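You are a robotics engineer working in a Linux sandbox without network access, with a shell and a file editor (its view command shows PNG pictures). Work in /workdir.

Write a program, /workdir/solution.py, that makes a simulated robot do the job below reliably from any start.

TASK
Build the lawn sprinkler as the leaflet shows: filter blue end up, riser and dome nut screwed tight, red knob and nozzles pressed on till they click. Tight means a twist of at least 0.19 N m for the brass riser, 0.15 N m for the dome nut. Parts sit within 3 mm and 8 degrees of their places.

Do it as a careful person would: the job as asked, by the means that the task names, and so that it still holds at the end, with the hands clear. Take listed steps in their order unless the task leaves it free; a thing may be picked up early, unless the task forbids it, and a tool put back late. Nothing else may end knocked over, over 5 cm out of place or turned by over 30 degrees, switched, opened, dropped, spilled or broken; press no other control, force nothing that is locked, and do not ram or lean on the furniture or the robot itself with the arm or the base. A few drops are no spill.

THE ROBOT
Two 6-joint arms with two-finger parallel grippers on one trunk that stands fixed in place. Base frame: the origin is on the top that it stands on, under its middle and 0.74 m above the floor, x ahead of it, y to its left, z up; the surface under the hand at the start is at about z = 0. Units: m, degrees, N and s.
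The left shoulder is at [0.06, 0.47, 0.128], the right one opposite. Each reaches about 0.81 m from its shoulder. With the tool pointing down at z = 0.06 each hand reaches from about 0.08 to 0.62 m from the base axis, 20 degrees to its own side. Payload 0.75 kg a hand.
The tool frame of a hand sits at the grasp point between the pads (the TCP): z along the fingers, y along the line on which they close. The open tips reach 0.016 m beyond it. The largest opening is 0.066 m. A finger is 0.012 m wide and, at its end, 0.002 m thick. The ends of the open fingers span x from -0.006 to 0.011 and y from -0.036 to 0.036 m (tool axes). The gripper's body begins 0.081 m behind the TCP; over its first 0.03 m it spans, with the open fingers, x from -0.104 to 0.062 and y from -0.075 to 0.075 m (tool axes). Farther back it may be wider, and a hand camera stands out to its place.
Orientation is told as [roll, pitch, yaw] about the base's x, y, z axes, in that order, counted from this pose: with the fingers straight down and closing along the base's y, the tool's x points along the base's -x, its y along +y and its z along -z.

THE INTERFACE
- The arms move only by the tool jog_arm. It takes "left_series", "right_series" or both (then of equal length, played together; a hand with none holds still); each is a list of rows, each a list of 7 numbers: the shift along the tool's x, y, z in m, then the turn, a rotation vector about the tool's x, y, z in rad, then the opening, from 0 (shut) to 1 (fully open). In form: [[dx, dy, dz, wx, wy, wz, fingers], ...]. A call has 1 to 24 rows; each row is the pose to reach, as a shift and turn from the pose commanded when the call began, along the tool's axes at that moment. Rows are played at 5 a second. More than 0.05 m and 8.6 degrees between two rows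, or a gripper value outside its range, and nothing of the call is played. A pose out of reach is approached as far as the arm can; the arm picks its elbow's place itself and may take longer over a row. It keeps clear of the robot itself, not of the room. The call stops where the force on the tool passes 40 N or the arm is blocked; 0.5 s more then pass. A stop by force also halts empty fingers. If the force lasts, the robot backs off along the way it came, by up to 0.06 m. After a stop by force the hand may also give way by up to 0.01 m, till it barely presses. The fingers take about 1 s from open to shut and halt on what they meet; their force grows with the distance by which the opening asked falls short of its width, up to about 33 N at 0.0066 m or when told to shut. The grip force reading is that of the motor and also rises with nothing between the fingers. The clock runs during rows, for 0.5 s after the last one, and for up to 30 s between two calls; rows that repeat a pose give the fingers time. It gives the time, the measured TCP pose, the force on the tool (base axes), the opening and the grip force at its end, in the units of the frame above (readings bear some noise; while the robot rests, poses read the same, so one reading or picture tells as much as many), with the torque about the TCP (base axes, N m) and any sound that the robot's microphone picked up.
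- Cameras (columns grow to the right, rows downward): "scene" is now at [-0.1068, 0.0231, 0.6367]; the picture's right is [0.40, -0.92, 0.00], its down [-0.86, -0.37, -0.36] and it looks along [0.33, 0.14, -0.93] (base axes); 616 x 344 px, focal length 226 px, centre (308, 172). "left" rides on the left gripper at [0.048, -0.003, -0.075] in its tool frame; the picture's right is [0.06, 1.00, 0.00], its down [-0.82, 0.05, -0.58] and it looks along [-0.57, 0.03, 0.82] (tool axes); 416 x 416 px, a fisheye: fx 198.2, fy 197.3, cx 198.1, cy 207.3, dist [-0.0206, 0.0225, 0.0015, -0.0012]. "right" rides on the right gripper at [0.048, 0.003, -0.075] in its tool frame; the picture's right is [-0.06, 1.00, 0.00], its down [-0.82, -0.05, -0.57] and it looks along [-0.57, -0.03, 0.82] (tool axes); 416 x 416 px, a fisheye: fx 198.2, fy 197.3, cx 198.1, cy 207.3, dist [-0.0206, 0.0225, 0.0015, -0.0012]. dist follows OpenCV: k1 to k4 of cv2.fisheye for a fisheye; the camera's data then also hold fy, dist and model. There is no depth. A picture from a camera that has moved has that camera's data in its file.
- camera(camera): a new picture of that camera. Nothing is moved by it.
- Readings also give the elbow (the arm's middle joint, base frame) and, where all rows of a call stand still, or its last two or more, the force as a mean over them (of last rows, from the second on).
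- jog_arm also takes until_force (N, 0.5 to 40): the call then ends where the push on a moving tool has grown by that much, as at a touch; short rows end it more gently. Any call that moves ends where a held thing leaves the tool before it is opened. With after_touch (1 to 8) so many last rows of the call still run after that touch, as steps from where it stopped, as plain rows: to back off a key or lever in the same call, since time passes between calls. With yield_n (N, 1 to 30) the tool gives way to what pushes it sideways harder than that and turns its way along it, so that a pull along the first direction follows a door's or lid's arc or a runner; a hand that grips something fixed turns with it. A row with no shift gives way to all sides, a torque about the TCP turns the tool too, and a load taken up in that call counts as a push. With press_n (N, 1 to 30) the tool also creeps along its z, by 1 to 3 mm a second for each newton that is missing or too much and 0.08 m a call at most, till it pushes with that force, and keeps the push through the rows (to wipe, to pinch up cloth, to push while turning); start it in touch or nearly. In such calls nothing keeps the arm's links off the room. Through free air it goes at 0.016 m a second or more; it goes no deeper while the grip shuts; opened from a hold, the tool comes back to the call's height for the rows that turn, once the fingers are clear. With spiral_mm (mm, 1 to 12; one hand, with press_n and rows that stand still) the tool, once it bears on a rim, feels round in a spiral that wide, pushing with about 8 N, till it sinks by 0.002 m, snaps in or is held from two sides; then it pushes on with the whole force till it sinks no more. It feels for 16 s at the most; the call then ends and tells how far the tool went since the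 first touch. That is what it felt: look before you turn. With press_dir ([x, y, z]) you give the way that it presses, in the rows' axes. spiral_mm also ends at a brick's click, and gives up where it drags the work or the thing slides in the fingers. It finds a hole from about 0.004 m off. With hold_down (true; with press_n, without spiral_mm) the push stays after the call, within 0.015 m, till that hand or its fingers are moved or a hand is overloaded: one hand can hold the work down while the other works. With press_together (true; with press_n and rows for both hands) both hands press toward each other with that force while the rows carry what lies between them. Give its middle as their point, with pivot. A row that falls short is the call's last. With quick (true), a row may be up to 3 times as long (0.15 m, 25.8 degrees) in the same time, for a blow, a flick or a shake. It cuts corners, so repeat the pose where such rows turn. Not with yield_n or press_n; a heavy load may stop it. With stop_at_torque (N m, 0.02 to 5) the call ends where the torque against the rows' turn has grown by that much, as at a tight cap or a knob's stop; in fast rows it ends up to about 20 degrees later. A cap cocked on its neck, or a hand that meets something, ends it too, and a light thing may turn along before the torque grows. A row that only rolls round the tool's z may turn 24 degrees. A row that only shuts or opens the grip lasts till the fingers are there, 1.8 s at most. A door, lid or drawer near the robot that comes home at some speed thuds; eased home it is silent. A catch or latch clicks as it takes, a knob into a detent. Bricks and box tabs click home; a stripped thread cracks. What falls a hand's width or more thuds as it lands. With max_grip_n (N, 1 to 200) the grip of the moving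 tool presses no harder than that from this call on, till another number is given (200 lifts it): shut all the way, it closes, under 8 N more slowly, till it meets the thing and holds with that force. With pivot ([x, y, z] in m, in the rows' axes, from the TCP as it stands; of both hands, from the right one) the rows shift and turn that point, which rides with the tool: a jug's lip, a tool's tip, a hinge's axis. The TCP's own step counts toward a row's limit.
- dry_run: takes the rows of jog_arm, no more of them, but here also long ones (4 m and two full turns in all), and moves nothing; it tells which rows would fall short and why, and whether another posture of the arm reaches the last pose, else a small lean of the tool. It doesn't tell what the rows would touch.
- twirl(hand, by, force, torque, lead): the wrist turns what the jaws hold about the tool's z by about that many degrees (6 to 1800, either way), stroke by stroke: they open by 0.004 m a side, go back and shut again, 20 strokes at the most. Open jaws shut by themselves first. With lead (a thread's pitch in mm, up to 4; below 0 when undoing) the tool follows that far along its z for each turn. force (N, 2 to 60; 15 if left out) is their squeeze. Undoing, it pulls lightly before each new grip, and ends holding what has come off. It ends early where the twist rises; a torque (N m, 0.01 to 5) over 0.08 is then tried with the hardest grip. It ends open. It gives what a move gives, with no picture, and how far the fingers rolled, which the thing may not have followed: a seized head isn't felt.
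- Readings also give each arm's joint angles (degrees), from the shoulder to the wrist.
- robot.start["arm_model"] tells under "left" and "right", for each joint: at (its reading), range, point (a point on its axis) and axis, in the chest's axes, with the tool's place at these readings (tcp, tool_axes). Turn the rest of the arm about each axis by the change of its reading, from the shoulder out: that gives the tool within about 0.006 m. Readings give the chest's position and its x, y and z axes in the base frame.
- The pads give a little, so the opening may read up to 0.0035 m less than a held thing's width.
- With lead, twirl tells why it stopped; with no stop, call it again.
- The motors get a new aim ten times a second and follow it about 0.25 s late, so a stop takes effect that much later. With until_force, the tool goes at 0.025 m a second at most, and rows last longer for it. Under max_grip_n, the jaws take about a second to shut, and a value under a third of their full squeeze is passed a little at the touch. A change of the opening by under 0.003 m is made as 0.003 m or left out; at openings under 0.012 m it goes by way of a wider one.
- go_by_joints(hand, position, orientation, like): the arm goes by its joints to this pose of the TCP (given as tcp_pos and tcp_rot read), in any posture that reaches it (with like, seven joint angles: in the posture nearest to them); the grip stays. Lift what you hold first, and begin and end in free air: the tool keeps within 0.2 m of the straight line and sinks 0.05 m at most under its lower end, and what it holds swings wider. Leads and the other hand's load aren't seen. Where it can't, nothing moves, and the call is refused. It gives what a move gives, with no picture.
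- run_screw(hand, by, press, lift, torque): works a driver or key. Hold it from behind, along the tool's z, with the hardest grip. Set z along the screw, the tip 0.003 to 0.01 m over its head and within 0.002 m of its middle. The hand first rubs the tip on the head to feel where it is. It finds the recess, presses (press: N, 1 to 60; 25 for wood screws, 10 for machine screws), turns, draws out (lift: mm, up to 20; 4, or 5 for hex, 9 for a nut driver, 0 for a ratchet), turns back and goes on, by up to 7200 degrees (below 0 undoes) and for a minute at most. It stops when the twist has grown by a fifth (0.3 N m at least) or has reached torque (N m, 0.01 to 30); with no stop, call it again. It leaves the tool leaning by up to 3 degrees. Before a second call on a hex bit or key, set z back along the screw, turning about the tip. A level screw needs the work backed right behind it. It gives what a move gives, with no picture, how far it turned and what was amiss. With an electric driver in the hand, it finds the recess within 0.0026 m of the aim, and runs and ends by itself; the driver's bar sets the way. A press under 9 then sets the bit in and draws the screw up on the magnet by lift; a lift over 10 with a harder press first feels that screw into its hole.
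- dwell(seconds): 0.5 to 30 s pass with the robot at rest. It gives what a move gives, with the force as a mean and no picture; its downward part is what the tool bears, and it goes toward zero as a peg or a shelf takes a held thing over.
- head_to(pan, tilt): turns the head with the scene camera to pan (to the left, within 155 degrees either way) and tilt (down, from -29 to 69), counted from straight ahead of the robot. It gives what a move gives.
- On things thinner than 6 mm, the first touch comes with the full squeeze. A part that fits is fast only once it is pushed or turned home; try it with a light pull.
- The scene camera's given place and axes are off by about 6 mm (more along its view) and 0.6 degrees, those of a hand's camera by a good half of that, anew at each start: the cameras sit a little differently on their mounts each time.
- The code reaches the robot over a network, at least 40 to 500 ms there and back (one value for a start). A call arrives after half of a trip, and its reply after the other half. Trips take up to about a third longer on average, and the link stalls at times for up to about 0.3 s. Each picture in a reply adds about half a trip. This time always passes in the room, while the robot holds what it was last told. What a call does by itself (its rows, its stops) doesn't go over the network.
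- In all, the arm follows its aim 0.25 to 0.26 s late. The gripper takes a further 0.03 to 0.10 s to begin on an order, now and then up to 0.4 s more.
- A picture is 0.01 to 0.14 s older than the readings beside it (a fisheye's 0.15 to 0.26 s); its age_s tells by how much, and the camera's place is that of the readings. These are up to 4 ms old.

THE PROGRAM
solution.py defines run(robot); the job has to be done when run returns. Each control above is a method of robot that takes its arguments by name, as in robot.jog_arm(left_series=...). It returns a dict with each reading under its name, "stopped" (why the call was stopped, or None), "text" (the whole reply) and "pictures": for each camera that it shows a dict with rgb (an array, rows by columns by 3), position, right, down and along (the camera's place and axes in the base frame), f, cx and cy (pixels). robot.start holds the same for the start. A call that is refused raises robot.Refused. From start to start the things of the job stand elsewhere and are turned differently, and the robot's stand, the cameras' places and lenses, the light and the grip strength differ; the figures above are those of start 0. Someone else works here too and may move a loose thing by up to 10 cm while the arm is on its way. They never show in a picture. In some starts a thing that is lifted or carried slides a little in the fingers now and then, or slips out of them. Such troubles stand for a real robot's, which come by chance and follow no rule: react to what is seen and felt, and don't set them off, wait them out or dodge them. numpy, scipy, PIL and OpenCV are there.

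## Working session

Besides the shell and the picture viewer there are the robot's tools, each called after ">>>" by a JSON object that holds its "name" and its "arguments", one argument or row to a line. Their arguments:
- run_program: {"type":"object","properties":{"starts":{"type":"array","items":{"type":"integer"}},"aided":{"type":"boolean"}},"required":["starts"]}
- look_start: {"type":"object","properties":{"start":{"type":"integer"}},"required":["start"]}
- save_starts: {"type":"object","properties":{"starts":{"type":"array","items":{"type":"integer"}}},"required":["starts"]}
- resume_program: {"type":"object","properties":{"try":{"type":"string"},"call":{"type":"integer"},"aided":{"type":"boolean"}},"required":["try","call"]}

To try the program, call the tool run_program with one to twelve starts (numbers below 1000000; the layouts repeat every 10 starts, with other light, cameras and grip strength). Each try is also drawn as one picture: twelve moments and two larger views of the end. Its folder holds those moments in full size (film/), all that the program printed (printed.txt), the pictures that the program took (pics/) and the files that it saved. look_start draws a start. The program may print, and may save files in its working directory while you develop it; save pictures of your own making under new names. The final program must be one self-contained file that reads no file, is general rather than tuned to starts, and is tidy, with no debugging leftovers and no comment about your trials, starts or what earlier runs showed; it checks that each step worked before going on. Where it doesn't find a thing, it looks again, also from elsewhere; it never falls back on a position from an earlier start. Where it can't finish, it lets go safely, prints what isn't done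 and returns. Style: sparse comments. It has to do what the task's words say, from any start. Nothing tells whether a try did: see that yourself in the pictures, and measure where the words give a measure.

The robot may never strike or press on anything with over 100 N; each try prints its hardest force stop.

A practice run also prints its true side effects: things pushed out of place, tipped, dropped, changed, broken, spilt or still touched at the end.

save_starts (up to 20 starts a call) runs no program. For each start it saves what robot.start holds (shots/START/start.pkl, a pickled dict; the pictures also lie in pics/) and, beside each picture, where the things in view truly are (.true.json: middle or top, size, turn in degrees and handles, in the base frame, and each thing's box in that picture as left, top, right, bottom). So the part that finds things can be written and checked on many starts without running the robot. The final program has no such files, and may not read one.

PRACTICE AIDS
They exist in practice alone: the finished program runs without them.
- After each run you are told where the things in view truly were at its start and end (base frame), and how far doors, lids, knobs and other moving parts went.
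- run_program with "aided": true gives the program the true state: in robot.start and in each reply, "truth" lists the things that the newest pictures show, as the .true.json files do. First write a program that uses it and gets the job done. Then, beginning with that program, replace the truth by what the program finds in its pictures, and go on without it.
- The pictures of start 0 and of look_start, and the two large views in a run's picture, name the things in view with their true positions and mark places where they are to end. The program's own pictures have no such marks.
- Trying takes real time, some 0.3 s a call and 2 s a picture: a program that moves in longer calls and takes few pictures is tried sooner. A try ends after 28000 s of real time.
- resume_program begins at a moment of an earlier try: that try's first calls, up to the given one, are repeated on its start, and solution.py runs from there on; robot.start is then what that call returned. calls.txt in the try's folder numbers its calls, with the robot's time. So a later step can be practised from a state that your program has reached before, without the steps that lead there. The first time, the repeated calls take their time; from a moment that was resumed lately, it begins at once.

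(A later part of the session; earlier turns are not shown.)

>>> {"name": "run_program", "arguments": {
  "starts": [20,12,15,26,24,28],
  "aided": true
}}

```text
start 20: the program ran to its end; ended at 6785 s after 4990 calls; force stops 1, the hardest at 40 N; side effects: none; picture: runs/038_start20/film.png
truly, at the start (base frame, m): sprinkler foot middle [0.157, 0.073, 0.023], turned -90.0 degrees; water filter middle [0.09, -0.241, 0.018], turned -89.0 degrees; nylon bush middle [0.354, -0.164, 0.018], turned 108.0 degrees; nylon bush middle [0.339, -0.117, 0.018], turned 108.0 degrees; sprinkler rotor middle [0.313, 0.336, 0.016], turned -76.0 degrees; brass riser middle [0.03, -0.11, 0.013], turned -17.0 degrees; spray nozzle middle [0.278, 0.195, 0.008], turned -6.0 degrees; spray nozzle middle [0.196, 0.524, 0.008], turned 153.0 degrees; spray nozzle middle [0.201, 0.211, 0.008], turned 16.0 degrees; dome nut middle [0.346, 0.085, 0.012], turned -105.0 degrees; flow knob middle [0.216, -0.259, 0.008], turned -132.0 degrees; parts board middle [0.338, -0.115, 0.01], turned 108.0 degrees
truly, at the end (base frame, m): sprinkler foot middle [0.201, 0.06, 0.023], turned -95.0 degrees; nylon bush middle [0.203, 0.081, 0.098], turned -31.0 degrees; sprinkler rotor middle [0.218, 0.072, 0.118], turned -121.0 degrees; brass riser middle [0.202, 0.081, 0.091], turned -111.0 degrees; spray nozzle middle [0.204, 0.149, 0.137], turned -2.0 degrees; spray nozzle middle [0.196, 0.524, 0.008], turned 153.0 degrees; spray nozzle middle [0.133, 0.241, 0.011], turned -112.0 degrees; dome nut middle [0.202, 0.081, 0.151], turned 175.0 degrees; flow knob middle [0.197, 0.019, 0.044], turned -178.0 degrees
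the nozzle could not be fitted; not fitted: nozzle, nozzle

start 12: the program ran to its end; ended at 831 s after 349 calls; force stops 0; side effects: none; picture: runs/038_start12/film.png
truly, at the start (base frame, m): sprinkler foot middle [0.296, 0.021, 0.023], turned 43.0 degrees; water filter middle [0.681, -0.21, 0.018], turned -162.0 degrees; nylon bush middle [0.628, -0.181, 0.018], turned 96.0 degrees; nylon bush middle [0.623, -0.132, 0.018], turned 96.0 degrees; sprinkler rotor middle [0.11, 0.235, 0.016], turned -124.0 degrees; brass riser middle [0.376, -0.125, 0.013], turned -168.0 degrees; spray nozzle middle [0.486, 0.055, 0.008], turned -156.0 degrees; spray nozzle middle [0.387, 0.159, 0.008], turned -126.0 degrees; spray nozzle middle [0.138, 0.115, 0.008], turned 35.0 degrees; dome nut middle [0.52, -0.396, 0.012], turned -43.0 degrees; flow knob middle [0.461, -0.275, 0.008], turned 24.0 degrees; parts board middle [0.622, -0.13, 0.01], turned 96.0 degrees; leaflet middle [0.176, -0.263, 0.133], turned 144.0 degrees
truly, at the end (base frame, m): sprinkler foot middle [0.296, 0.022, 0.023], turned 43.0 degrees; water filter middle [0.681, -0.21, 0.018], turned -162.0 degrees; nylon bush middle [0.628, -0.181, 0.018], turned 96.0 degrees; nylon bush middle [0.623, -0.132, 0.018], turned 96.0 degrees; sprinkler rotor middle [0.11, 0.235, 0.016], turned -124.0 degrees; brass riser middle [0.376, -0.125, 0.013], turned -168.0 degrees; spray nozzle middle [0.486, 0.055, 0.008], turned -156.0 degrees; spray nozzle middle [0.387, 0.159, 0.008], turned -126.0 degrees; spray nozzle middle [0.138, 0.115, 0.008], turned 35.0 degrees; dome nut middle [0.52, -0.396, 0.012], turned -43.0 degrees; flow knob middle [0.326, 0.05, 0.044], turned 14.0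 degrees
the filter could not be fitted; not fitted: filter, riser, bush, rotor, bush, dome nut, nozzle, nozzle, nozzle

start 15: the program ran to its end; ended at 2223 s after 1181 calls; force stops 0; side effects: none; picture: runs/038_start15/film.png
truly, at the start (base frame, m): sprinkler foot middle [0.318, 0.022, 0.023], turned -44.0 degrees; water filter middle [0.299, -0.126, 0.018], turned -99.0 degrees; nylon bush middle [0.501, -0.139, 0.018], turned 127.0 degrees; sprinkler rotor middle [0.133, 0.171, 0.016], turned -128.0 degrees; brass riser middle [0.518, -0.263, 0.013], turned -54.0 degrees; spray nozzle middle [0.16, 0.34, 0.008], turned 23.0 degrees; spray nozzle middle [0.075, 0.01, 0.008], turned -69.0 degrees; spray nozzle middle [0.099, 0.345, 0.008], turned 23.0 degrees; dome nut middle [0.598, -0.139, 0.012], turned 161.0 degrees; flow knob middle [0.397, -0.219, 0.008], turned -31.0 degrees; leaflet middle [0.183, -0.297, 0.133], turned 150.0 degrees
truly, at the end (base frame, m): sprinkler foot middle [0.318, 0.023, 0.023], turned -44.0 degrees; nylon bush middle [0.302, 0.037, 0.134], turned 147.0 degrees; sprinkler rotor middle [0.318, 0.031, 0.118], turned -113.0 degrees; brass riser middle [0.303, 0.037, 0.091], turned -112.0 degrees; spray nozzle middle [0.294, 0.105, 0.137], turned 44.0 degrees; spray nozzle middle [0.247, -0.003, 0.137], turned 17.0 degrees; spray nozzle middle [0.364, 0.011, 0.137], turned 121.0 degrees; dome nut middle [0.303, 0.037, 0.151], turned 180.0 degrees; flow knob middle [0.347, -0.006, 0.044], turned -75.0 degrees

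start 26: the program ran to its end; ended at 721 s after 387 calls; force stops 0; side effects: none; picture: runs/038_start26/film.png
truly, at the start (base frame, m): sprinkler foot middle [0.191, 0.141, 0.023], turned -138.0 degrees; water filter middle [0.287, 0.236, 0.018], turned 124.0 degrees; nylon bush middle [0.398, 0.469, 0.018], turned -112.0 degrees; nylon bush middle [0.38, 0.423, 0.018], turned -112.0 degrees; sprinkler rotor middle [0.028, -0.174, 0.016], turned 146.0 degrees; brass riser middle [0.141, 0.334, 0.013], turned -4.0 degrees; spray nozzle middle [0.037, 0.165, 0.008], turned -126.0 degrees; spray nozzle middle [-0.019, 0.211, 0.008], turned 99.0 degrees; spray nozzle middle [0.093, -0.022, 0.008], turned -139.0 degrees; dome nut middle [0.191, 0.42, 0.012], turned -55.0 degrees; flow knob middle [0.442, 0.353, 0.008], turned 166.0 degrees; parts board middle [0.379, 0.421, 0.01], turned -112.0 degrees; leaflet middle [0.525, 0.07, 0.133], turned -151.0 degrees
truly, at the end (base frame, m): sprinkler foot middle [0.191, 0.141, 0.023], turned -138.0 degrees; water filter middle [0.207, 0.156, 0.04], turned 112.0 degrees; nylon bush middle [0.398, 0.469, 0.018], turned -112.0 degrees; nylon bush middle [0.38, 0.423, 0.018], turned -112.0 degrees; sprinkler rotor middle [0.028, -0.174, 0.016], turned 146.0 degrees; brass riser middle [0.141, 0.334, 0.013], turned -4.0 degrees; spray nozzle middle [0.271, 0.309, 0.008], turned 90.0 degrees; spray nozzle middle [0.236, 0.379, 0.008], turned -60.0 degrees; spray nozzle middle [0.093, -0.022, 0.008], turned -139.0 degrees; dome nut middle [0.191, 0.42, 0.012], turned -55.0 degrees; flow knob middle [0.161, 0.113, 0.044], turned 165.0 degrees
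the riser could not be fitted; not fitted: riser, bush, rotor, bush, dome nut, nozzle, nozzle, nozzle

start 24: the program ran to its end; ended at 2187 s after 1325 calls; force stops 0; side effects: none; picture: runs/038_start24/film.png
truly, at the start (base frame, m): sprinkler foot middle [0.418, 0.098, 0.023], turned 34.0 degrees; water filter middle [0.279, 0.137, 0.007], turned -26.0 degrees; nylon bush middle [0.22, -0.199, 0.018], turned 35.0 degrees; nylon bush middle [0.261, -0.17, 0.018], turned 35.0 degrees; sprinkler rotor middle [0.501, 0.338, 0.016], turned 36.0 degrees; brass riser middle [0.278, -0.008, 0.013], turned -57.0 degrees; spray nozzle middle [0.43, -0.111, 0.008], turned 7.0 degrees; spray nozzle middle [0.658, 0.294, 0.008], turned -145.0 degrees; dome nut middle [0.176, -0.021, 0.012], turned 37.0 degrees; flow knob middle [0.191, 0.107, 0.008], turned -102.0 degrees; parts board middle [0.263, -0.169, 0.01], turned 35.0 degrees
truly, at the end (base frame, m): sprinkler foot middle [0.416, 0.1, 0.023], turned 35.0 degrees; nylon bush middle [0.399, 0.088, 0.134], turned 176.0 degrees; sprinkler rotor middle [0.416, 0.088, 0.118], turned -88.0 degrees; brass riser middle [0.399, 0.088, 0.091], turned 6.0 degrees; spray nozzle middle [0.368, 0.028, 0.137], turned 12.0 degrees; spray nozzle middle [0.467, 0.09, 0.137], turned 25.0 degrees; spray nozzle middle [0.363, 0.145, 0.137], turned 143.0 degrees; dome nut middle [0.399, 0.088, 0.151], turned 25.0 degrees; flow knob middle [0.45, 0.124, 0.044], turned -40.0 degrees

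start 28: the program ran to its end; ended at 697 s after 279 calls; force stops 0; side effects: none; picture: runs/038_start28/film.png
truly, at the start (base frame, m): sprinkler foot middle [0.291, 0.113, 0.023], turned -103.0 degrees; water filter middle [0.038, -0.141, 0.018], turned -26.0 degrees; nylon bush middle [0.108, -0.168, 0.018], turned 92.0 degrees; nylon bush middle [0.107, -0.118, 0.018], turned 92.0 degrees; sprinkler rotor middle [0.009, 0.271, 0.016], turned 147.0 degrees; brass riser middle [0.287, -0.371, 0.013], turned -149.0 degrees; spray nozzle middle [0.215, 0.282, 0.008], turned 121.0 degrees; spray nozzle middle [0.06, 0.124, 0.008], turned -175.0 degrees; spray nozzle middle [0.321, 0.274, 0.008], turned 87.0 degrees; dome nut middle [0.193, -0.333, 0.012], turned 75.0 degrees; flow knob middle [-0.008, -0.297, 0.008], turned 178.0 degrees
truly, at the end (base frame, m): sprinkler foot middle [0.291, 0.113, 0.023], turned -103.0 degrees; water filter middle [0.038, -0.141, 0.018], turned -26.0 degrees; nylon bush middle [0.108, -0.168, 0.018], turned 92.0 degrees; nylon bush middle [0.107, -0.118, 0.018], turned 92.0 degrees; sprinkler rotor middle [0.009, 0.271, 0.016], turned 147.0 degrees; brass riser middle [0.287, -0.371, 0.013], turned -149.0 degrees; spray nozzle middle [0.215, 0.282, 0.008], turned 121.0 degrees; spray nozzle middle [0.06, 0.124, 0.008], turned -175.0 degrees; spray nozzle middle [0.321, 0.274, 0.008], turned 87.0 degrees; dome nut middle [0.193, -0.333, 0.012], turned 75.0 degrees; flow knob middle [-0.061, -0.277, 0.008], turned -168.0 degrees
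the red knob could not be fitted; not fitted: red knob, filter, riser, bush, rotor, bush, dome nut, nozzle, nozzle, nozzle
```

```bash
cd /workdir/dev; cat dbg.sh; cat core.py
```

```text
#!/bin/bash
# usage: dbg.sh run start [width]
sed -E 's/\([0-9, .-]+\) ?//g; s/ +/ /g; s/; / /g' /workdir/runs/$(printf %03d $1)_start$2/debug.txt | cut -c1-${3:-1200}
from collections import namedtuple
from contextlib import contextmanager, suppress
from copy import copy
from functools import cached_property, partial

import cv2
import numpy as np
from scipy.optimize import least_squares
from scipy.spatial import ConvexHull
from scipy.spatial.transform import Rotation as Rot

X, Y, Z = np.eye(3)
DOWN = np.diag([-1.0, 1.0, -1.0])
MM = 0.001


# ---------------------------------------------------------------- geometry

def unit(v):
    v = np.asarray(v, float)
    return v / np.maximum(np.linalg.norm(v, axis=-1, keepdims=True), 1e-12)


def turn(axis, degrees):
    return Rot.from_rotvec(unit(axis) * np.radians(degrees)).as_matrix()


def rotvec(R):
    return Rot.from_matrix(R).as_rotvec()


def frame(p=(0, 0, 0), R=np.eye(3)):
    T = np.zeros(np.broadcast_shapes(np.shape(p)[:-1], np.shape(R)[:-2]) + (4, 4))
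    T[..., :3, :3], T[..., :3, 3], T[..., 3, 3] = R, p, 1
    return T


def inv(T):
    R = np.swapaxes(T[..., :3, :3], -1, -2)
    return frame(-(R @ T[..., :3, 3:])[..., 0], R)


def apply(T, P):
    return np.asarray(P) @ T[:3, :3].T + T[:3, 3]


def shifted(T, d):
    return frame(T[..., :3, 3] + d, T[..., :3, :3])


def difference(A, B):
    """Shift and rotation vector that lead from pose B to pose A."""
    return np.concatenate([A[..., :3, 3] - B[..., :3, 3],
                           rotvec(A[..., :3, :3] @ np.swapaxes(B[..., :3, :3], -1, -2))], -1)


def twist(x):
    return frame(x[:3], Rot.from_rotvec(x[3:]).as_matrix())


def angle(a, b):
    return float(np.degrees(np.arccos(np.clip(unit(a) @ unit(b), -1, 1))))


def align(a, b):
    n = np.cross(a, b)
    if np.linalg.norm(n) < 1e-9:
        return np.eye(3) if np.dot(a, b) > 0 else turn(np.cross(a, [0.3, 0.5, 0.81]), 180)
    return turn(n, angle(a, b))


def heading(degrees):
    return np.array([np.cos(np.radians(degrees)), np.sin(np.radians(degrees)), 0.0 * degrees])


def bearing(v):
    return float(np.degrees(np.arctan2(v[1], v[0])))


def wrap(degrees, period=360.0):
    return (degrees + period / 2) % period - period / 2


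# ---------------------------------------------------------------- pictures

TABLE, GREEN, BRASS, RED, ORANGE, BLUE, WHITE, WOOD, DARK, GREY = range(10)


def ramp(v, lo, hi):
    return np.clip((v - lo) / (hi - lo), 0, 1)


class View:
    """One picture: its lens, its stated pose and a score for each colour."""

    def __init__(self, pic):
        self.pose = frame(pic['position'], Rot.from_matrix(np.column_stack(
            [pic['right'], pic['down'], pic['along']])).as_matrix())
        self.f = np.array([pic['f'], pic.get('fy', pic['f'])], float)
        self.c = np.array([pic['cx'], pic['cy']], float) - 0.5
        self.dist = np.array(pic['dist'], float) if pic.get('model') == 'fisheye' else None
        self.rgb = np.asarray(pic['rgb'], np.float32)
        self.size = np.array(self.rgb.shape[1::-1])
        self.colour = self._scores(cv2.GaussianBlur(self.rgb, (0, 0), 0.6))
        self.free = np.ones(self.rgb.shape[:2], np.float32)
        self.clutter = []

    def hide(self, solids, pose, but=None):
        """Leaves out of any search what these solids cover, but for their faces of one colour."""
        px = np.stack(np.meshgrid(*[np.arange(n // 2) * 2 + 0.5 for n in self.size]), -1)
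        depth, colour, _ = cast([(solids, inv(self.pose) @ pose)], self.rays(px).reshape(-1, 3))
        hit = np.isfinite(depth) & (colour != but)
        cover = cv2.dilate(hit.reshape(px.shape[:2]).astype(np.float32), np.ones((3, 3)))
        self.free *= 1 - cv2.resize(cover, tuple(self.size))

    @staticmethod
    def _scores(rgb):
        r, g, b = np.moveaxis(0.65 * np.log((rgb + 8) / (285 - rgb)), 2, 0)
        top = rgb.max(2)
        sample = np.stack([r - g, g - b], -1)[(rgb.min(2) > 55) & (top < 245)][::5]
        neutral = np.array([0.09, 0.19])
        for reach in (0.25, 0.18, 0.1, 0.1):
            near = np.linalg.norm(sample - neutral, axis=1) < reach
            if near.sum() > 50:
                neutral = np.median(sample[near], axis=0)
        rg, gb = r - g - neutral[0], g - b - neutral[1]
        hue, sat = np.degrees(np.arctan2(gb, rg)), np.hypot(rg, gb)
        s = np.zeros(rgb.shape[:2] + (10,), np.float32)
        s[..., GREEN] = ramp(-rg, 0.08, 0.3) * ramp(gb, -0.2, -0.05)
        s[..., BLUE] = ramp(-gb, 0.18, 0.45) * ramp(-rg, 0.02, 0.2)
        s[..., BRASS] = ramp(gb, 0.17, 0.55) * ramp(hue, 46, 58) * ramp(-hue, -108, -96)
        s[..., RED] = ramp(rg, 0.25, 0.7) * ramp(-hue, -15, -6) * ramp(hue, -50, -30)
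        s[..., ORANGE] = ramp(rg, 0.18, 0.55) * ramp(hue, 4, 13) * ramp(-hue, -52, -40)
        s[..., WOOD] = ramp(sat, 0.07, 0.18) * ramp(-sat, -0.7, -0.45) * ramp(hue, 15, 30) * ramp(-hue, -80, -62)
        plain = ramp(-sat, -0.36, -0.16)
        lit = top[(top > 60) & (sat < 0.2)]
        level = top / (np.median(lit) if len(lit) else 150)
        s[..., DARK] = ramp(-level, -0.55, -0.35) * ramp(-sat, -0.55, -0.3)
        s[..., WHITE] = plain * np.maximum(0.5 + 1.5 * np.log(level + 0.01), 0)
        s[..., TABLE] = plain * (1 - s[..., DARK])
        # The filter's mesh is as plain as the table, and shows only by being lighter, darker or bluer than it.
        odd = np.log((rgb + 8) / (cv2.medianBlur(rgb.astype(np.uint8), 41) + 8.0))
        s[..., GREY] = np.maximum(ramp(np.abs(odd.mean(2) + 0.06), 0.14, 0.36), ramp(odd[..., 2] - odd[..., 0], 0.05, 0.2))
        return s

    def project(self, P):
        """Pixels of points given in the camera's own frame."""
        P = np.asarray(P, float)
        if self.dist is None:
            return P[..., :2] / np.maximum(P[..., 2:], 1e-6) * self.f + self.c
        r = np.maximum(np.hypot(P[..., 0], P[..., 1]), 1e-12)
        return P[..., :2] * (self._bend(np.arctan2(r, P[..., 2])) / r)[..., None] * self.f + self.c

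    def _bend(self, t):
        k, u = self.dist, t * t
        return t * (1 + u * (k[0] + u * (k[1] + u * (k[2] + u * k[3]))))

    def rays(self, px):
        q = (np.asarray(px, float) - self.c) / self.f
        if self.dist is None:
            return unit(np.concatenate([q, np.ones_like(q[..., :1])], -1))
        r = np.maximum(np.linalg.norm(q, axis=-1), 1e-12)
        t = np.minimum(r, 1.6)
        for _ in range(5):
            t = t * np.minimum(r, 1.6) / self._bend(t)
        return np.concatenate([q * (np.sin(t) / r)[..., None], np.cos(t)[..., None]], -1)

    def inside(self, px, margin=3):
        ok = np.all((px > margin) & (px < self.size - 1 - margin), -1)
        if self.dist is not None:
            ok &= np.linalg.norm(px - self.c, axis=-1) < 205 - margin
        return ok

    def sample(self, image, px):
        px = np.asarray(px, np.float32)
        x0 = np.clip(np.floor(px[..., 0]).astype(int), 0, self.size[0] - 2)
        y0 = np.clip(np.floor(px[..., 1]).astype(int), 0, self.size[1] - 2)
        a, b = np.clip(px[..., 0] - x0, 0, 1), np.clip(px[..., 1] - y0, 0, 1)
        if image.ndim == 3:
            a, b = a[..., None], b[..., None]
        return ((image[y0, x0] * (1 - a) + image[y0, x0 + 1] * a) * (1 - b)
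                + (image[y0 + 1, x0] * (1 - a) + image[y0 + 1, x0 + 1] * a) * b)


# ---------------------------------------------------------------- solids

class Lathe:
    """A solid of revolution; the profile lists (radius, height, colour of the next face) in mm."""

    def __init__(self, profile, at=(0, 0, 0), axis=Z, traced=True):
        self.T = frame(np.array(at, float) * MM, align(Z, axis))
        p = np.array([q[:2] for q in profile], float) * MM
        self.r0, self.z0, self.r1, self.z1 = p[:-1, 0], p[:-1, 1], p[1:, 0], p[1:, 1]
        self.colours = np.array([q[2] for q in profile[:-1]])
        self.rims = p[p[:, 0] > 0]
        self.traced = traced
        self.centre = np.array([0, 0, (p[:, 1].min() + p[:, 1].max()) / 2])
        self.reach = np.hypot(p[:, 0], p[:, 1] - self.centre[2]).max()

    def cast(self, o, d):
        dz = np.where(np.abs(d[:, 2:]) < 1e-9, 1e-9, d[:, 2:])
        flat = np.abs(self.z1 - self.z0) < 1e-7
        k = (self.r1 - self.r0) / np.where(flat, 1, self.z1 - self.z0)
        ro = self.r0 + k * (o[2] - self.z0)
        dd, od, oo = (d[:, :2] ** 2).sum(1, keepdims=True), d[:, :2] @ o[:2, None], o[:2] @ o[:2]
        a, b, c = dd - (k * dz) ** 2, od - ro * k * dz, oo - ro ** 2
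        a = np.where(np.abs(a) < 1e-12, 1e-12, a)
        disc = b * b - a * c
        root = np.sqrt(np.maximum(disc, 0))
        best = np.full(a.shape, np.inf)
        for t in ((-b - root) / a, (-b + root) / a):
            z = o[2] + t * dz
            ok = ~flat & (disc > 0) & (t > 0) & ((z - self.z0) * (z - self.z1) <= 0)
            best = np.where(ok, np.minimum(best, t), best)
        t = (self.z0 - o[2]) / dz
        r = np.sqrt(np.maximum(oo + 2 * t * od + t * t * dd, 0))
        best = np.where(flat & (t > 0) & ((r - self.r0) * (r - self.r1) <= 0), t, best)
        face = best.argmin(1)
        return best.min(1), self.colours[face]

    def contour(self, o, spacing):
        P, D = [], []
        for r, z in self.rims:
            a = np.linspace(0, 2 * np.pi, int(np.clip(2 * np.pi * r / spacing, 16, 150)), endpoint=False)
            P.append(np.column_stack([r * np.cos(a), r * np.sin(a), np.full(len(a), z)]))
            D.append(np.column_stack([-np.sin(a), np.cos(a), 0 * a]))
        for r0, z0, r1, z1 in zip(self.r0, self.z0, self.r1, self.z1):
            if abs(z1 - z0) < 1e-7:
                continue
            c = (r0 + (r1 - r0) / (z1 - z0) * (o[2] - z0)) / max(np.hypot(o[0], o[1]), 1e-9)
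            if abs(c) >= 1:
                continue
            n = int(max(1, round(np.hypot(r1 - r0, z1 - z0) / spacing)))
            s = (np.arange(n)[:, None] + 0.5) / n
            for a in np.arctan2(o[1], o[0]) + np.arccos(c) * np.array([1, -1]):
                e = np.array([np.cos(a), np.sin(a), 0])
                p0, p1 = r0 * e + z0 * Z, r1 * e + z1 * Z
                P.append(p0 + s * (p1 - p0))
                D.append(np.tile(unit(p1 - p0), (n, 1)))
        return np.vstack(P), np.vstack(D)


class Block:
    """A convex solid spanned by its corners, in mm."""

    def __init__(self, corners, colour, traced=True):
        pts = np.array(corners, float) * MM
        hull = ConvexHull(pts)
        self.T, self.colour, self.traced = np.eye(4), colour, traced
        self.planes = np.unique(hull.equations.round(7), axis=0)
        self.centre = pts.mean(0)
        self.reach = np.linalg.norm(pts - self.centre, axis=1).max()
        self.edges = []
        for i, (face, others) in enumerate(zip(hull.simplices, hull.neighbors)):
            for k, j in enumerate(others):
                if j > i and hull.equations[i, :3] @ hull.equations[j, :3] < 0.9999:
                    self.edges.append(pts[np.delete(face, k)])

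    def cast(self, o, d):
        slope = d @ self.planes[:, :3].T
        t = -(self.planes[:, :3] @ o + self.planes[:, 3]) / np.where(np.abs(slope) < 1e-12, 1e-12, slope)
        enter = np.where(slope < 0, t, -np.inf).max(1)
        leave = np.where(slope >= 0, t, np.inf).min(1)
        return np.where((enter < leave) & (enter > 0), enter, np.inf), np.full(len(d), self.colour)

    def contour(self, o, spacing):
        P, D = [], []
        for a, b in self.edges:
            n = int(np.clip(np.linalg.norm(b - a) / spacing, 1, 60))
            P.append(a + (np.arange(n)[:, None] + 0.5) / n * (b - a))
            D.append(np.tile(unit(b - a), (n, 1)))
        return np.vstack(P), np.vstack(D)


def cast(items, rays):
    """Depth, colour and item met by each ray; items are (solids, pose in the camera's frame)."""
    depth, colour, owner = np.full(len(rays), np.inf), np.full(len(rays), TABLE), np.full(len(rays), -1)
    for i, (solids, T) in enumerate(items):
        for solid in solids:
            A = T @ solid.T
            c = apply(A, solid.centre)
            near = np.flatnonzero(c @ c - np.maximum(rays @ c, 0) ** 2 < solid.reach ** 2)
            if len(near):
                t, col = solid.cast(inv(A)[:3, 3], rays[near] @ A[:3, :3])
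                hit = t < depth[near]
                depth[near[hit]], colour[near[hit]], owner[near[hit]] = t[hit], col[hit], i
    return depth, colour, owner


def outline(view, items, index, step=2.0):
    """Points of one item where the picture should change colour: place, normal and both colours."""
    solids, T = items[index]
    P, D = [], []
    for solid in solids:
        if solid.traced:
            A = T @ solid.T
            far = np.linalg.norm(apply(A, solid.centre))
            p, d = solid.contour(inv(A)[:3, 3], step * far / view.f[0])
            P.append(apply(A, p))
            D.append(d @ A[:3, :3].T)
    P, D = np.vstack(P), np.vstack(D)
    px = view.project(P)
    normal = unit(view.project(P + D * 1e-4) - px)[:, ::-1] * [1, -1]
    keep = view.inside(px) & (P[:, 2] > 0.005)
    P, px, normal = P[keep], px[keep], normal[keep]
    n = len(P)
    depth, colour, owner = (v.reshape(2, n) for v in cast(
        items, view.rays(np.vstack([px - 0.08 * normal, px + 0.08 * normal]))))
    far = np.linalg.norm(P, axis=1)
    keep = ((colour[0] != colour[1]) & ~np.isin(colour, (TABLE, GREY)).all(0) & (np.abs(depth.min(0) - far) < 0.025 * far)
            & (owner[depth.argmin(0), np.arange(n)] == index))
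    P, px, normal, colour = P[keep], px[keep], normal[keep], colour[:, keep]
    wider = cast(items, view.rays(np.vstack([px - 1.8 * normal, px + 1.8 * normal])))[1].reshape(2, -1)
    keep = (wider == colour).all(0)
    return P[keep], px[keep], normal[keep], colour[:, keep]


def find_edges(view, px, normal, colour, reach):
    """Offset along each normal to the best matching edge, and how good the match is."""
    pad = 4
    s = np.arange(-2 * reach - pad, 2 * reach + pad + 1) * 0.5
    line = px[:, None] + s[None, :, None] * normal[:, None]
    rgb = view.sample(view.rgb, line)
    scores = view.sample(view.colour, line)
    row = np.arange(len(px))
    a, b = scores[row, :, colour[0]], scores[row, :, colour[1]]
    n = len(s) - 2 * pad

    def at(v, k):
        return v[:, pad + k:pad + k + n]

    def before(v):
        return (at(v, -4) + at(v, -3)) / 2

    def after(v):
        return (at(v, 4) + at(v, 3)) / 2

    drop, rise = np.clip(before(a) - after(a), 0, 1), np.clip(after(b) - before(b), 0, 1)
    vague = np.isin(colour, (TABLE, GREY))
    match = np.where(vague[:1].T, rise * (0.4 + 0.6 * before(a)),
                     np.where(vague[1:].T, drop * (0.4 + 0.6 * after(b)), np.sqrt(drop * rise)))
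    hidden = np.maximum(before(scores[..., DARK]), after(scores[..., DARK]))
    match *= np.where((colour == DARK).any(0)[:, None], 1, 1 - 0.9 * hidden)
    slope = np.linalg.norm(at(rgb, 1) - at(rgb, -1), axis=2)
    merit = match * np.sqrt(slope) * (1 - 0.3 * (s[pad:-pad] / reach) ** 2)
    k = merit.argmax(1)
    window = rgb[row[:, None], k[:, None] + np.arange(2 * pad + 1)]
    lo, hi = window[:, :2].mean(1), window[:, -2:].mean(1)
    mix = np.einsum('nkc,nc->nk', window - lo[:, None], hi - lo) / (((hi - lo) ** 2).sum(1)[:, None] + 1e-6)
    offset = s[pad + k] - 0.5 * (np.clip(mix[:, 1:-1], -0.1, 1.1) - 0.5).sum(1)
    return offset, match[row, k]
```

```bash
cd /workdir/dev; for s in 12 26 28; do echo == $s; ./dbg.sh 38 $s 300 | head -30; done; echo == 20; ./dbg.sh 38 20 160 | cut -c1-160 | head -60
```

```text
== 12
left [ 0. 0.43 -0.6 -2.24 3.01 -5.87] 0.99 [279.55 10.81] 43.9 right [-0.01 0.22 0.08 1.71 -0.63 -0.12] 0.73 [278.16 10.41] 43.8 take red knob r -17 0.9 gate [0.5 0.2] left [ 0.8 -0.1 8.8] felt [0.2 0.7 1.1] 9 35.7 0 13 35.5 0 17 35.0 0 21 33.9 1  the red knob is in place [316]
no grip on the filter was found [317]
no grip on the filter was found [339]
no grip on the filter was found [364]
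no grip on the filter was found [388]
no grip on the filter was found [412]
no grip on the filter was found [435]
no grip on the filter was found [459]
no grip on the filter was found [483]
no grip on the filter was found [505]
no grip on the filter was found [529]
no grip on the filter was found [552]
no grip on the filter was found [576]
the filter could not be fitted not fitted: filter, riser, bush, rotor, bush, dome nut, nozzle, nozzle, nozzle [576]
== 26
left [ 0.01 0.34 0.09 -3.04 -1.76 1.49] 1.33 [216.21 159.46] -137.0 right [ 0. -0.15 -0.2 0.72 -0.71 5.14] 0.8 [209.46 156.24] -138.4 take nozzle l 55 3.1 set [27. 31.]  take nozzle l 1 4.6 set [23. 38.]  take red knob l -17 1.2 gate [-0.1 -0.1] left [-0.5 -0.8 1. ] 9 37.5 0 13 36.4 1  the red knob 
take filter l -5 0.4 gate [-0.3 0.5] left [0.5 0.1 0.3]  rise -1.5 0.89 the filter is in place [460]
no grip on the riser was found [461]
no grip on the riser was found [478]
no grip on the riser was found [496]
no grip on the riser was found [515]
no grip on the riser was found [534]
no grip on the riser was found [552]
no grip on the riser was found [572]
no grip on the riser was found [593]
no grip on the riser was found [610]
no grip on the riser was found [627]
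no grip on the riser was found [647]
no grip on the riser was found [667]
the riser could not be fitted not fitted: riser, bush, rotor, bush, dome nut, nozzle, nozzle, nozzle [667]
== 28
left [-0.01 -0.14 -0.16 1.27 1.33 0.21] 0.84 [289.56 131.32] -102.7 right [-0.01 0. -0.24 0.8 -3.49 -4.63] 1.15 [306.03 136.88] -102.9 take red knob r -45 2.7 the red knob is not where it was [217]
no grip on the red knob was found [239]
no grip on the red knob was found [262]
no grip on the red knob was found [286]
no grip on the red knob was found [309]
no grip on the red knob was found [332]
no grip on the red knob was found [355]
no grip on the red knob was found [378]
no grip on the red knob was found [402]
no grip on the red knob was found [425]
no grip on the red knob was found [448]
no grip on the red knob was found [471]
the red knob could not be fitted not fitted: red knob, filter, riser, bush, rotor, bush, dome nut, nozzle, nozzle, nozzle [471]
== 20
left [-0. 0.34 0.08 0.71 -1.41 -3.97] 1.37 [159.86 93.11] -90.9 right [ 0.02 0.25 0.14 -3.13 -0.84 0.06] 1.29 [169. 90.14] -91.7 drag [42. 0.] [0. 0.] take foot
take filter r -17 0.9 gate [-0.1 -0.2] left [ 0.2 0.9 23.2] felt [ 0.4 2.1 -3.5]  rise -1.2 0.92 the filter is in place [485]
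take riser r -35 3.9 set [31. 3.] up take riser l 0 0.6 gate [0.1 0.1] left [-0.2 -0.8 12.1] felt [ 0.4 -0.8 7.4] r 314 5.9 r 299 4.4 129:0.18 127:0.17 124:0.20
take bush r -17 0.7 gate [-0.7 -0.1] left [-0.3 0.5 54.7] felt [ 0.4 -0.7 1.1]  rise -0.5 0.67 the bush is in place [771]
take rotor l -10 0.4 gate [0. 0.4] left [-0.1 -0.1 1.4]  rise 0.6 0.82 the rotor is in place [888]
take bush r -17 0.7 gate [-0.3 -0.2] left [-0.2 0.2 0.5]  rise 0.2 0.79 the bush is in place [993]
take dome nut l 0 1.1 gate [-0.4 0.4] left [-0.3 0.2 10.9] felt [-0.2 0.2 10.3] r 184 9.2 r 299 5.1 r 299 3.5 r 299 3.4 r 299 2.7 r 299 0.1 r 304 -0.4 r 299 -0.
spin [10 10 11 10 9 8 3 7 7 8 8 9] take nozzle l 90 0.8 set [27. 24.]  take nozzle l -45 2.0 set [28. 28.] up take nozzle l -10 0.7 gate [-0.2 0.3] left [-0.2 -
spin [ 9 8 8 8 9 9 5 10 9 9 9 9] take nozzle l -45 2.1 set [24. 28.] up take nozzle l -17 0.8 gate [-0.1 -0.4] left [ 0.3 -1.4 9.9] -0.0,-0.2 -0.0,-0.1 0.0,-0.2
set [24. 38.] up spin [ 9 8 8 8 8 8 4 9 10 10 9 9] take nozzle l -17 0.6 gate [ 0. -0.6] left [ 0.4 -0.8 11.3] 0.1,-0.2 0.2,-0.2 0.0,-0.3 0.1,-0.4 0.4,-0.2 0.5,
set [21. 24.] up spin [ 9 8 8 8 8 8 4 10 10 10 10 9] take nozzle l -17 0.7 gate [-0.1 -0.6] left [-0.1 -0.6 11. ] 0.1,0.0 0.1,-0.1 0.4,-0.0 0.9,-0.0 1.1,0.1 2.2
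set [21. 31.] up spin [10 9 8 8 8 8 4 9 11 11 11 10] take nozzle l -10 0.6 gate [-0.3 0. ] left [-0. -0. 9.8] -0.0,-0.3 0.0,-0.2 0.1,-0.2 0.3,-0.2 1.0,-0.5 1.6,
set [31. 17.] up spin [10 9 8 8 8 8 4 9 11 11 11 10] take nozzle l -10 0.6 gate [-0.1 -0. ] left [ 0.2 -0.2 10.6] -0.4,-0.6 -0.4,-0.5 -0.3,-0.5 -0.2,-0.4 -0.1,0
set [31. 17.] up spin [ 9 9 8 8 8 8 4 9 10 12 11 10] take nozzle l -10 0.6 gate [-0. 0.4] left [ 0.3 -0.5 10. ] -0.1,-0.4 0.1,-0.2 0.2,-0.1 0.4,-0.1 1.2,-0.3 1.
set [24. 35.] up spin [10 9 8 8 8 8 4 9 10 12 11 10] take nozzle l -10 0.6 gate [ 0.4 -0.4] left [ 0.1 -0.8 11.2] -0.2,-0.1 -0.3,-0.2 -0.3,-0.0 -0.3,-0.2 -0.2,0
set [31. 17.] up spin [ 9 9 8 8 8 9 5 10 11 11 10 10] take nozzle l -17 0.8 gate [ 0.5 -0.1] left [-0.1 -0.2 10.8] 0.0,-0.5 0.3,-0.4 0.1,-0.5 0.2,-0.4 0.9,-0.3 
set [28. 28.] up spin [ 9 9 9 8 9 9 7 12 10 10 9 9] take nozzle l 25 1.0 the nozzle sits askew in the fingers [5732]
set [31. 17.] up spin [ 9 9 8 8 8 9 5 11 11 11 10 9] take nozzle l -10 1.0 gate [-0.2 -0.1] left [ 1. -0.7 10.1] -0.1,-0.5 -0.0,-0.4 0.6,-0.5 0.7,-0.4 0.9,-0.4 
set [31. 17.] up spin [ 9 9 9 9 9 10 7 10 10 10 9 9] take nozzle l -17 1.1 gate [ 0.4 -0.9] left [ 0.2 -0.6 11. ] 0.1,-0.6 0.8,-0.5 0.9,-0.5 0.9,-0.2 1.1,-0.3 1
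set [21. 42.] up spin [ 9 9 9 9 9 10 7 11 10 9 9 9] take nozzle l -17 1.1 gate [ 0.5 -2. ] left [-0.1 -0.6 11.8] 0.1,-0.1 0.1,-0.1 0.1,-0.0 0.3,-0.1 0.4,-0.1 0.
the nozzle could not be fitted not fitted: nozzle, nozzle [8433]
set [14. 24.] up 
```

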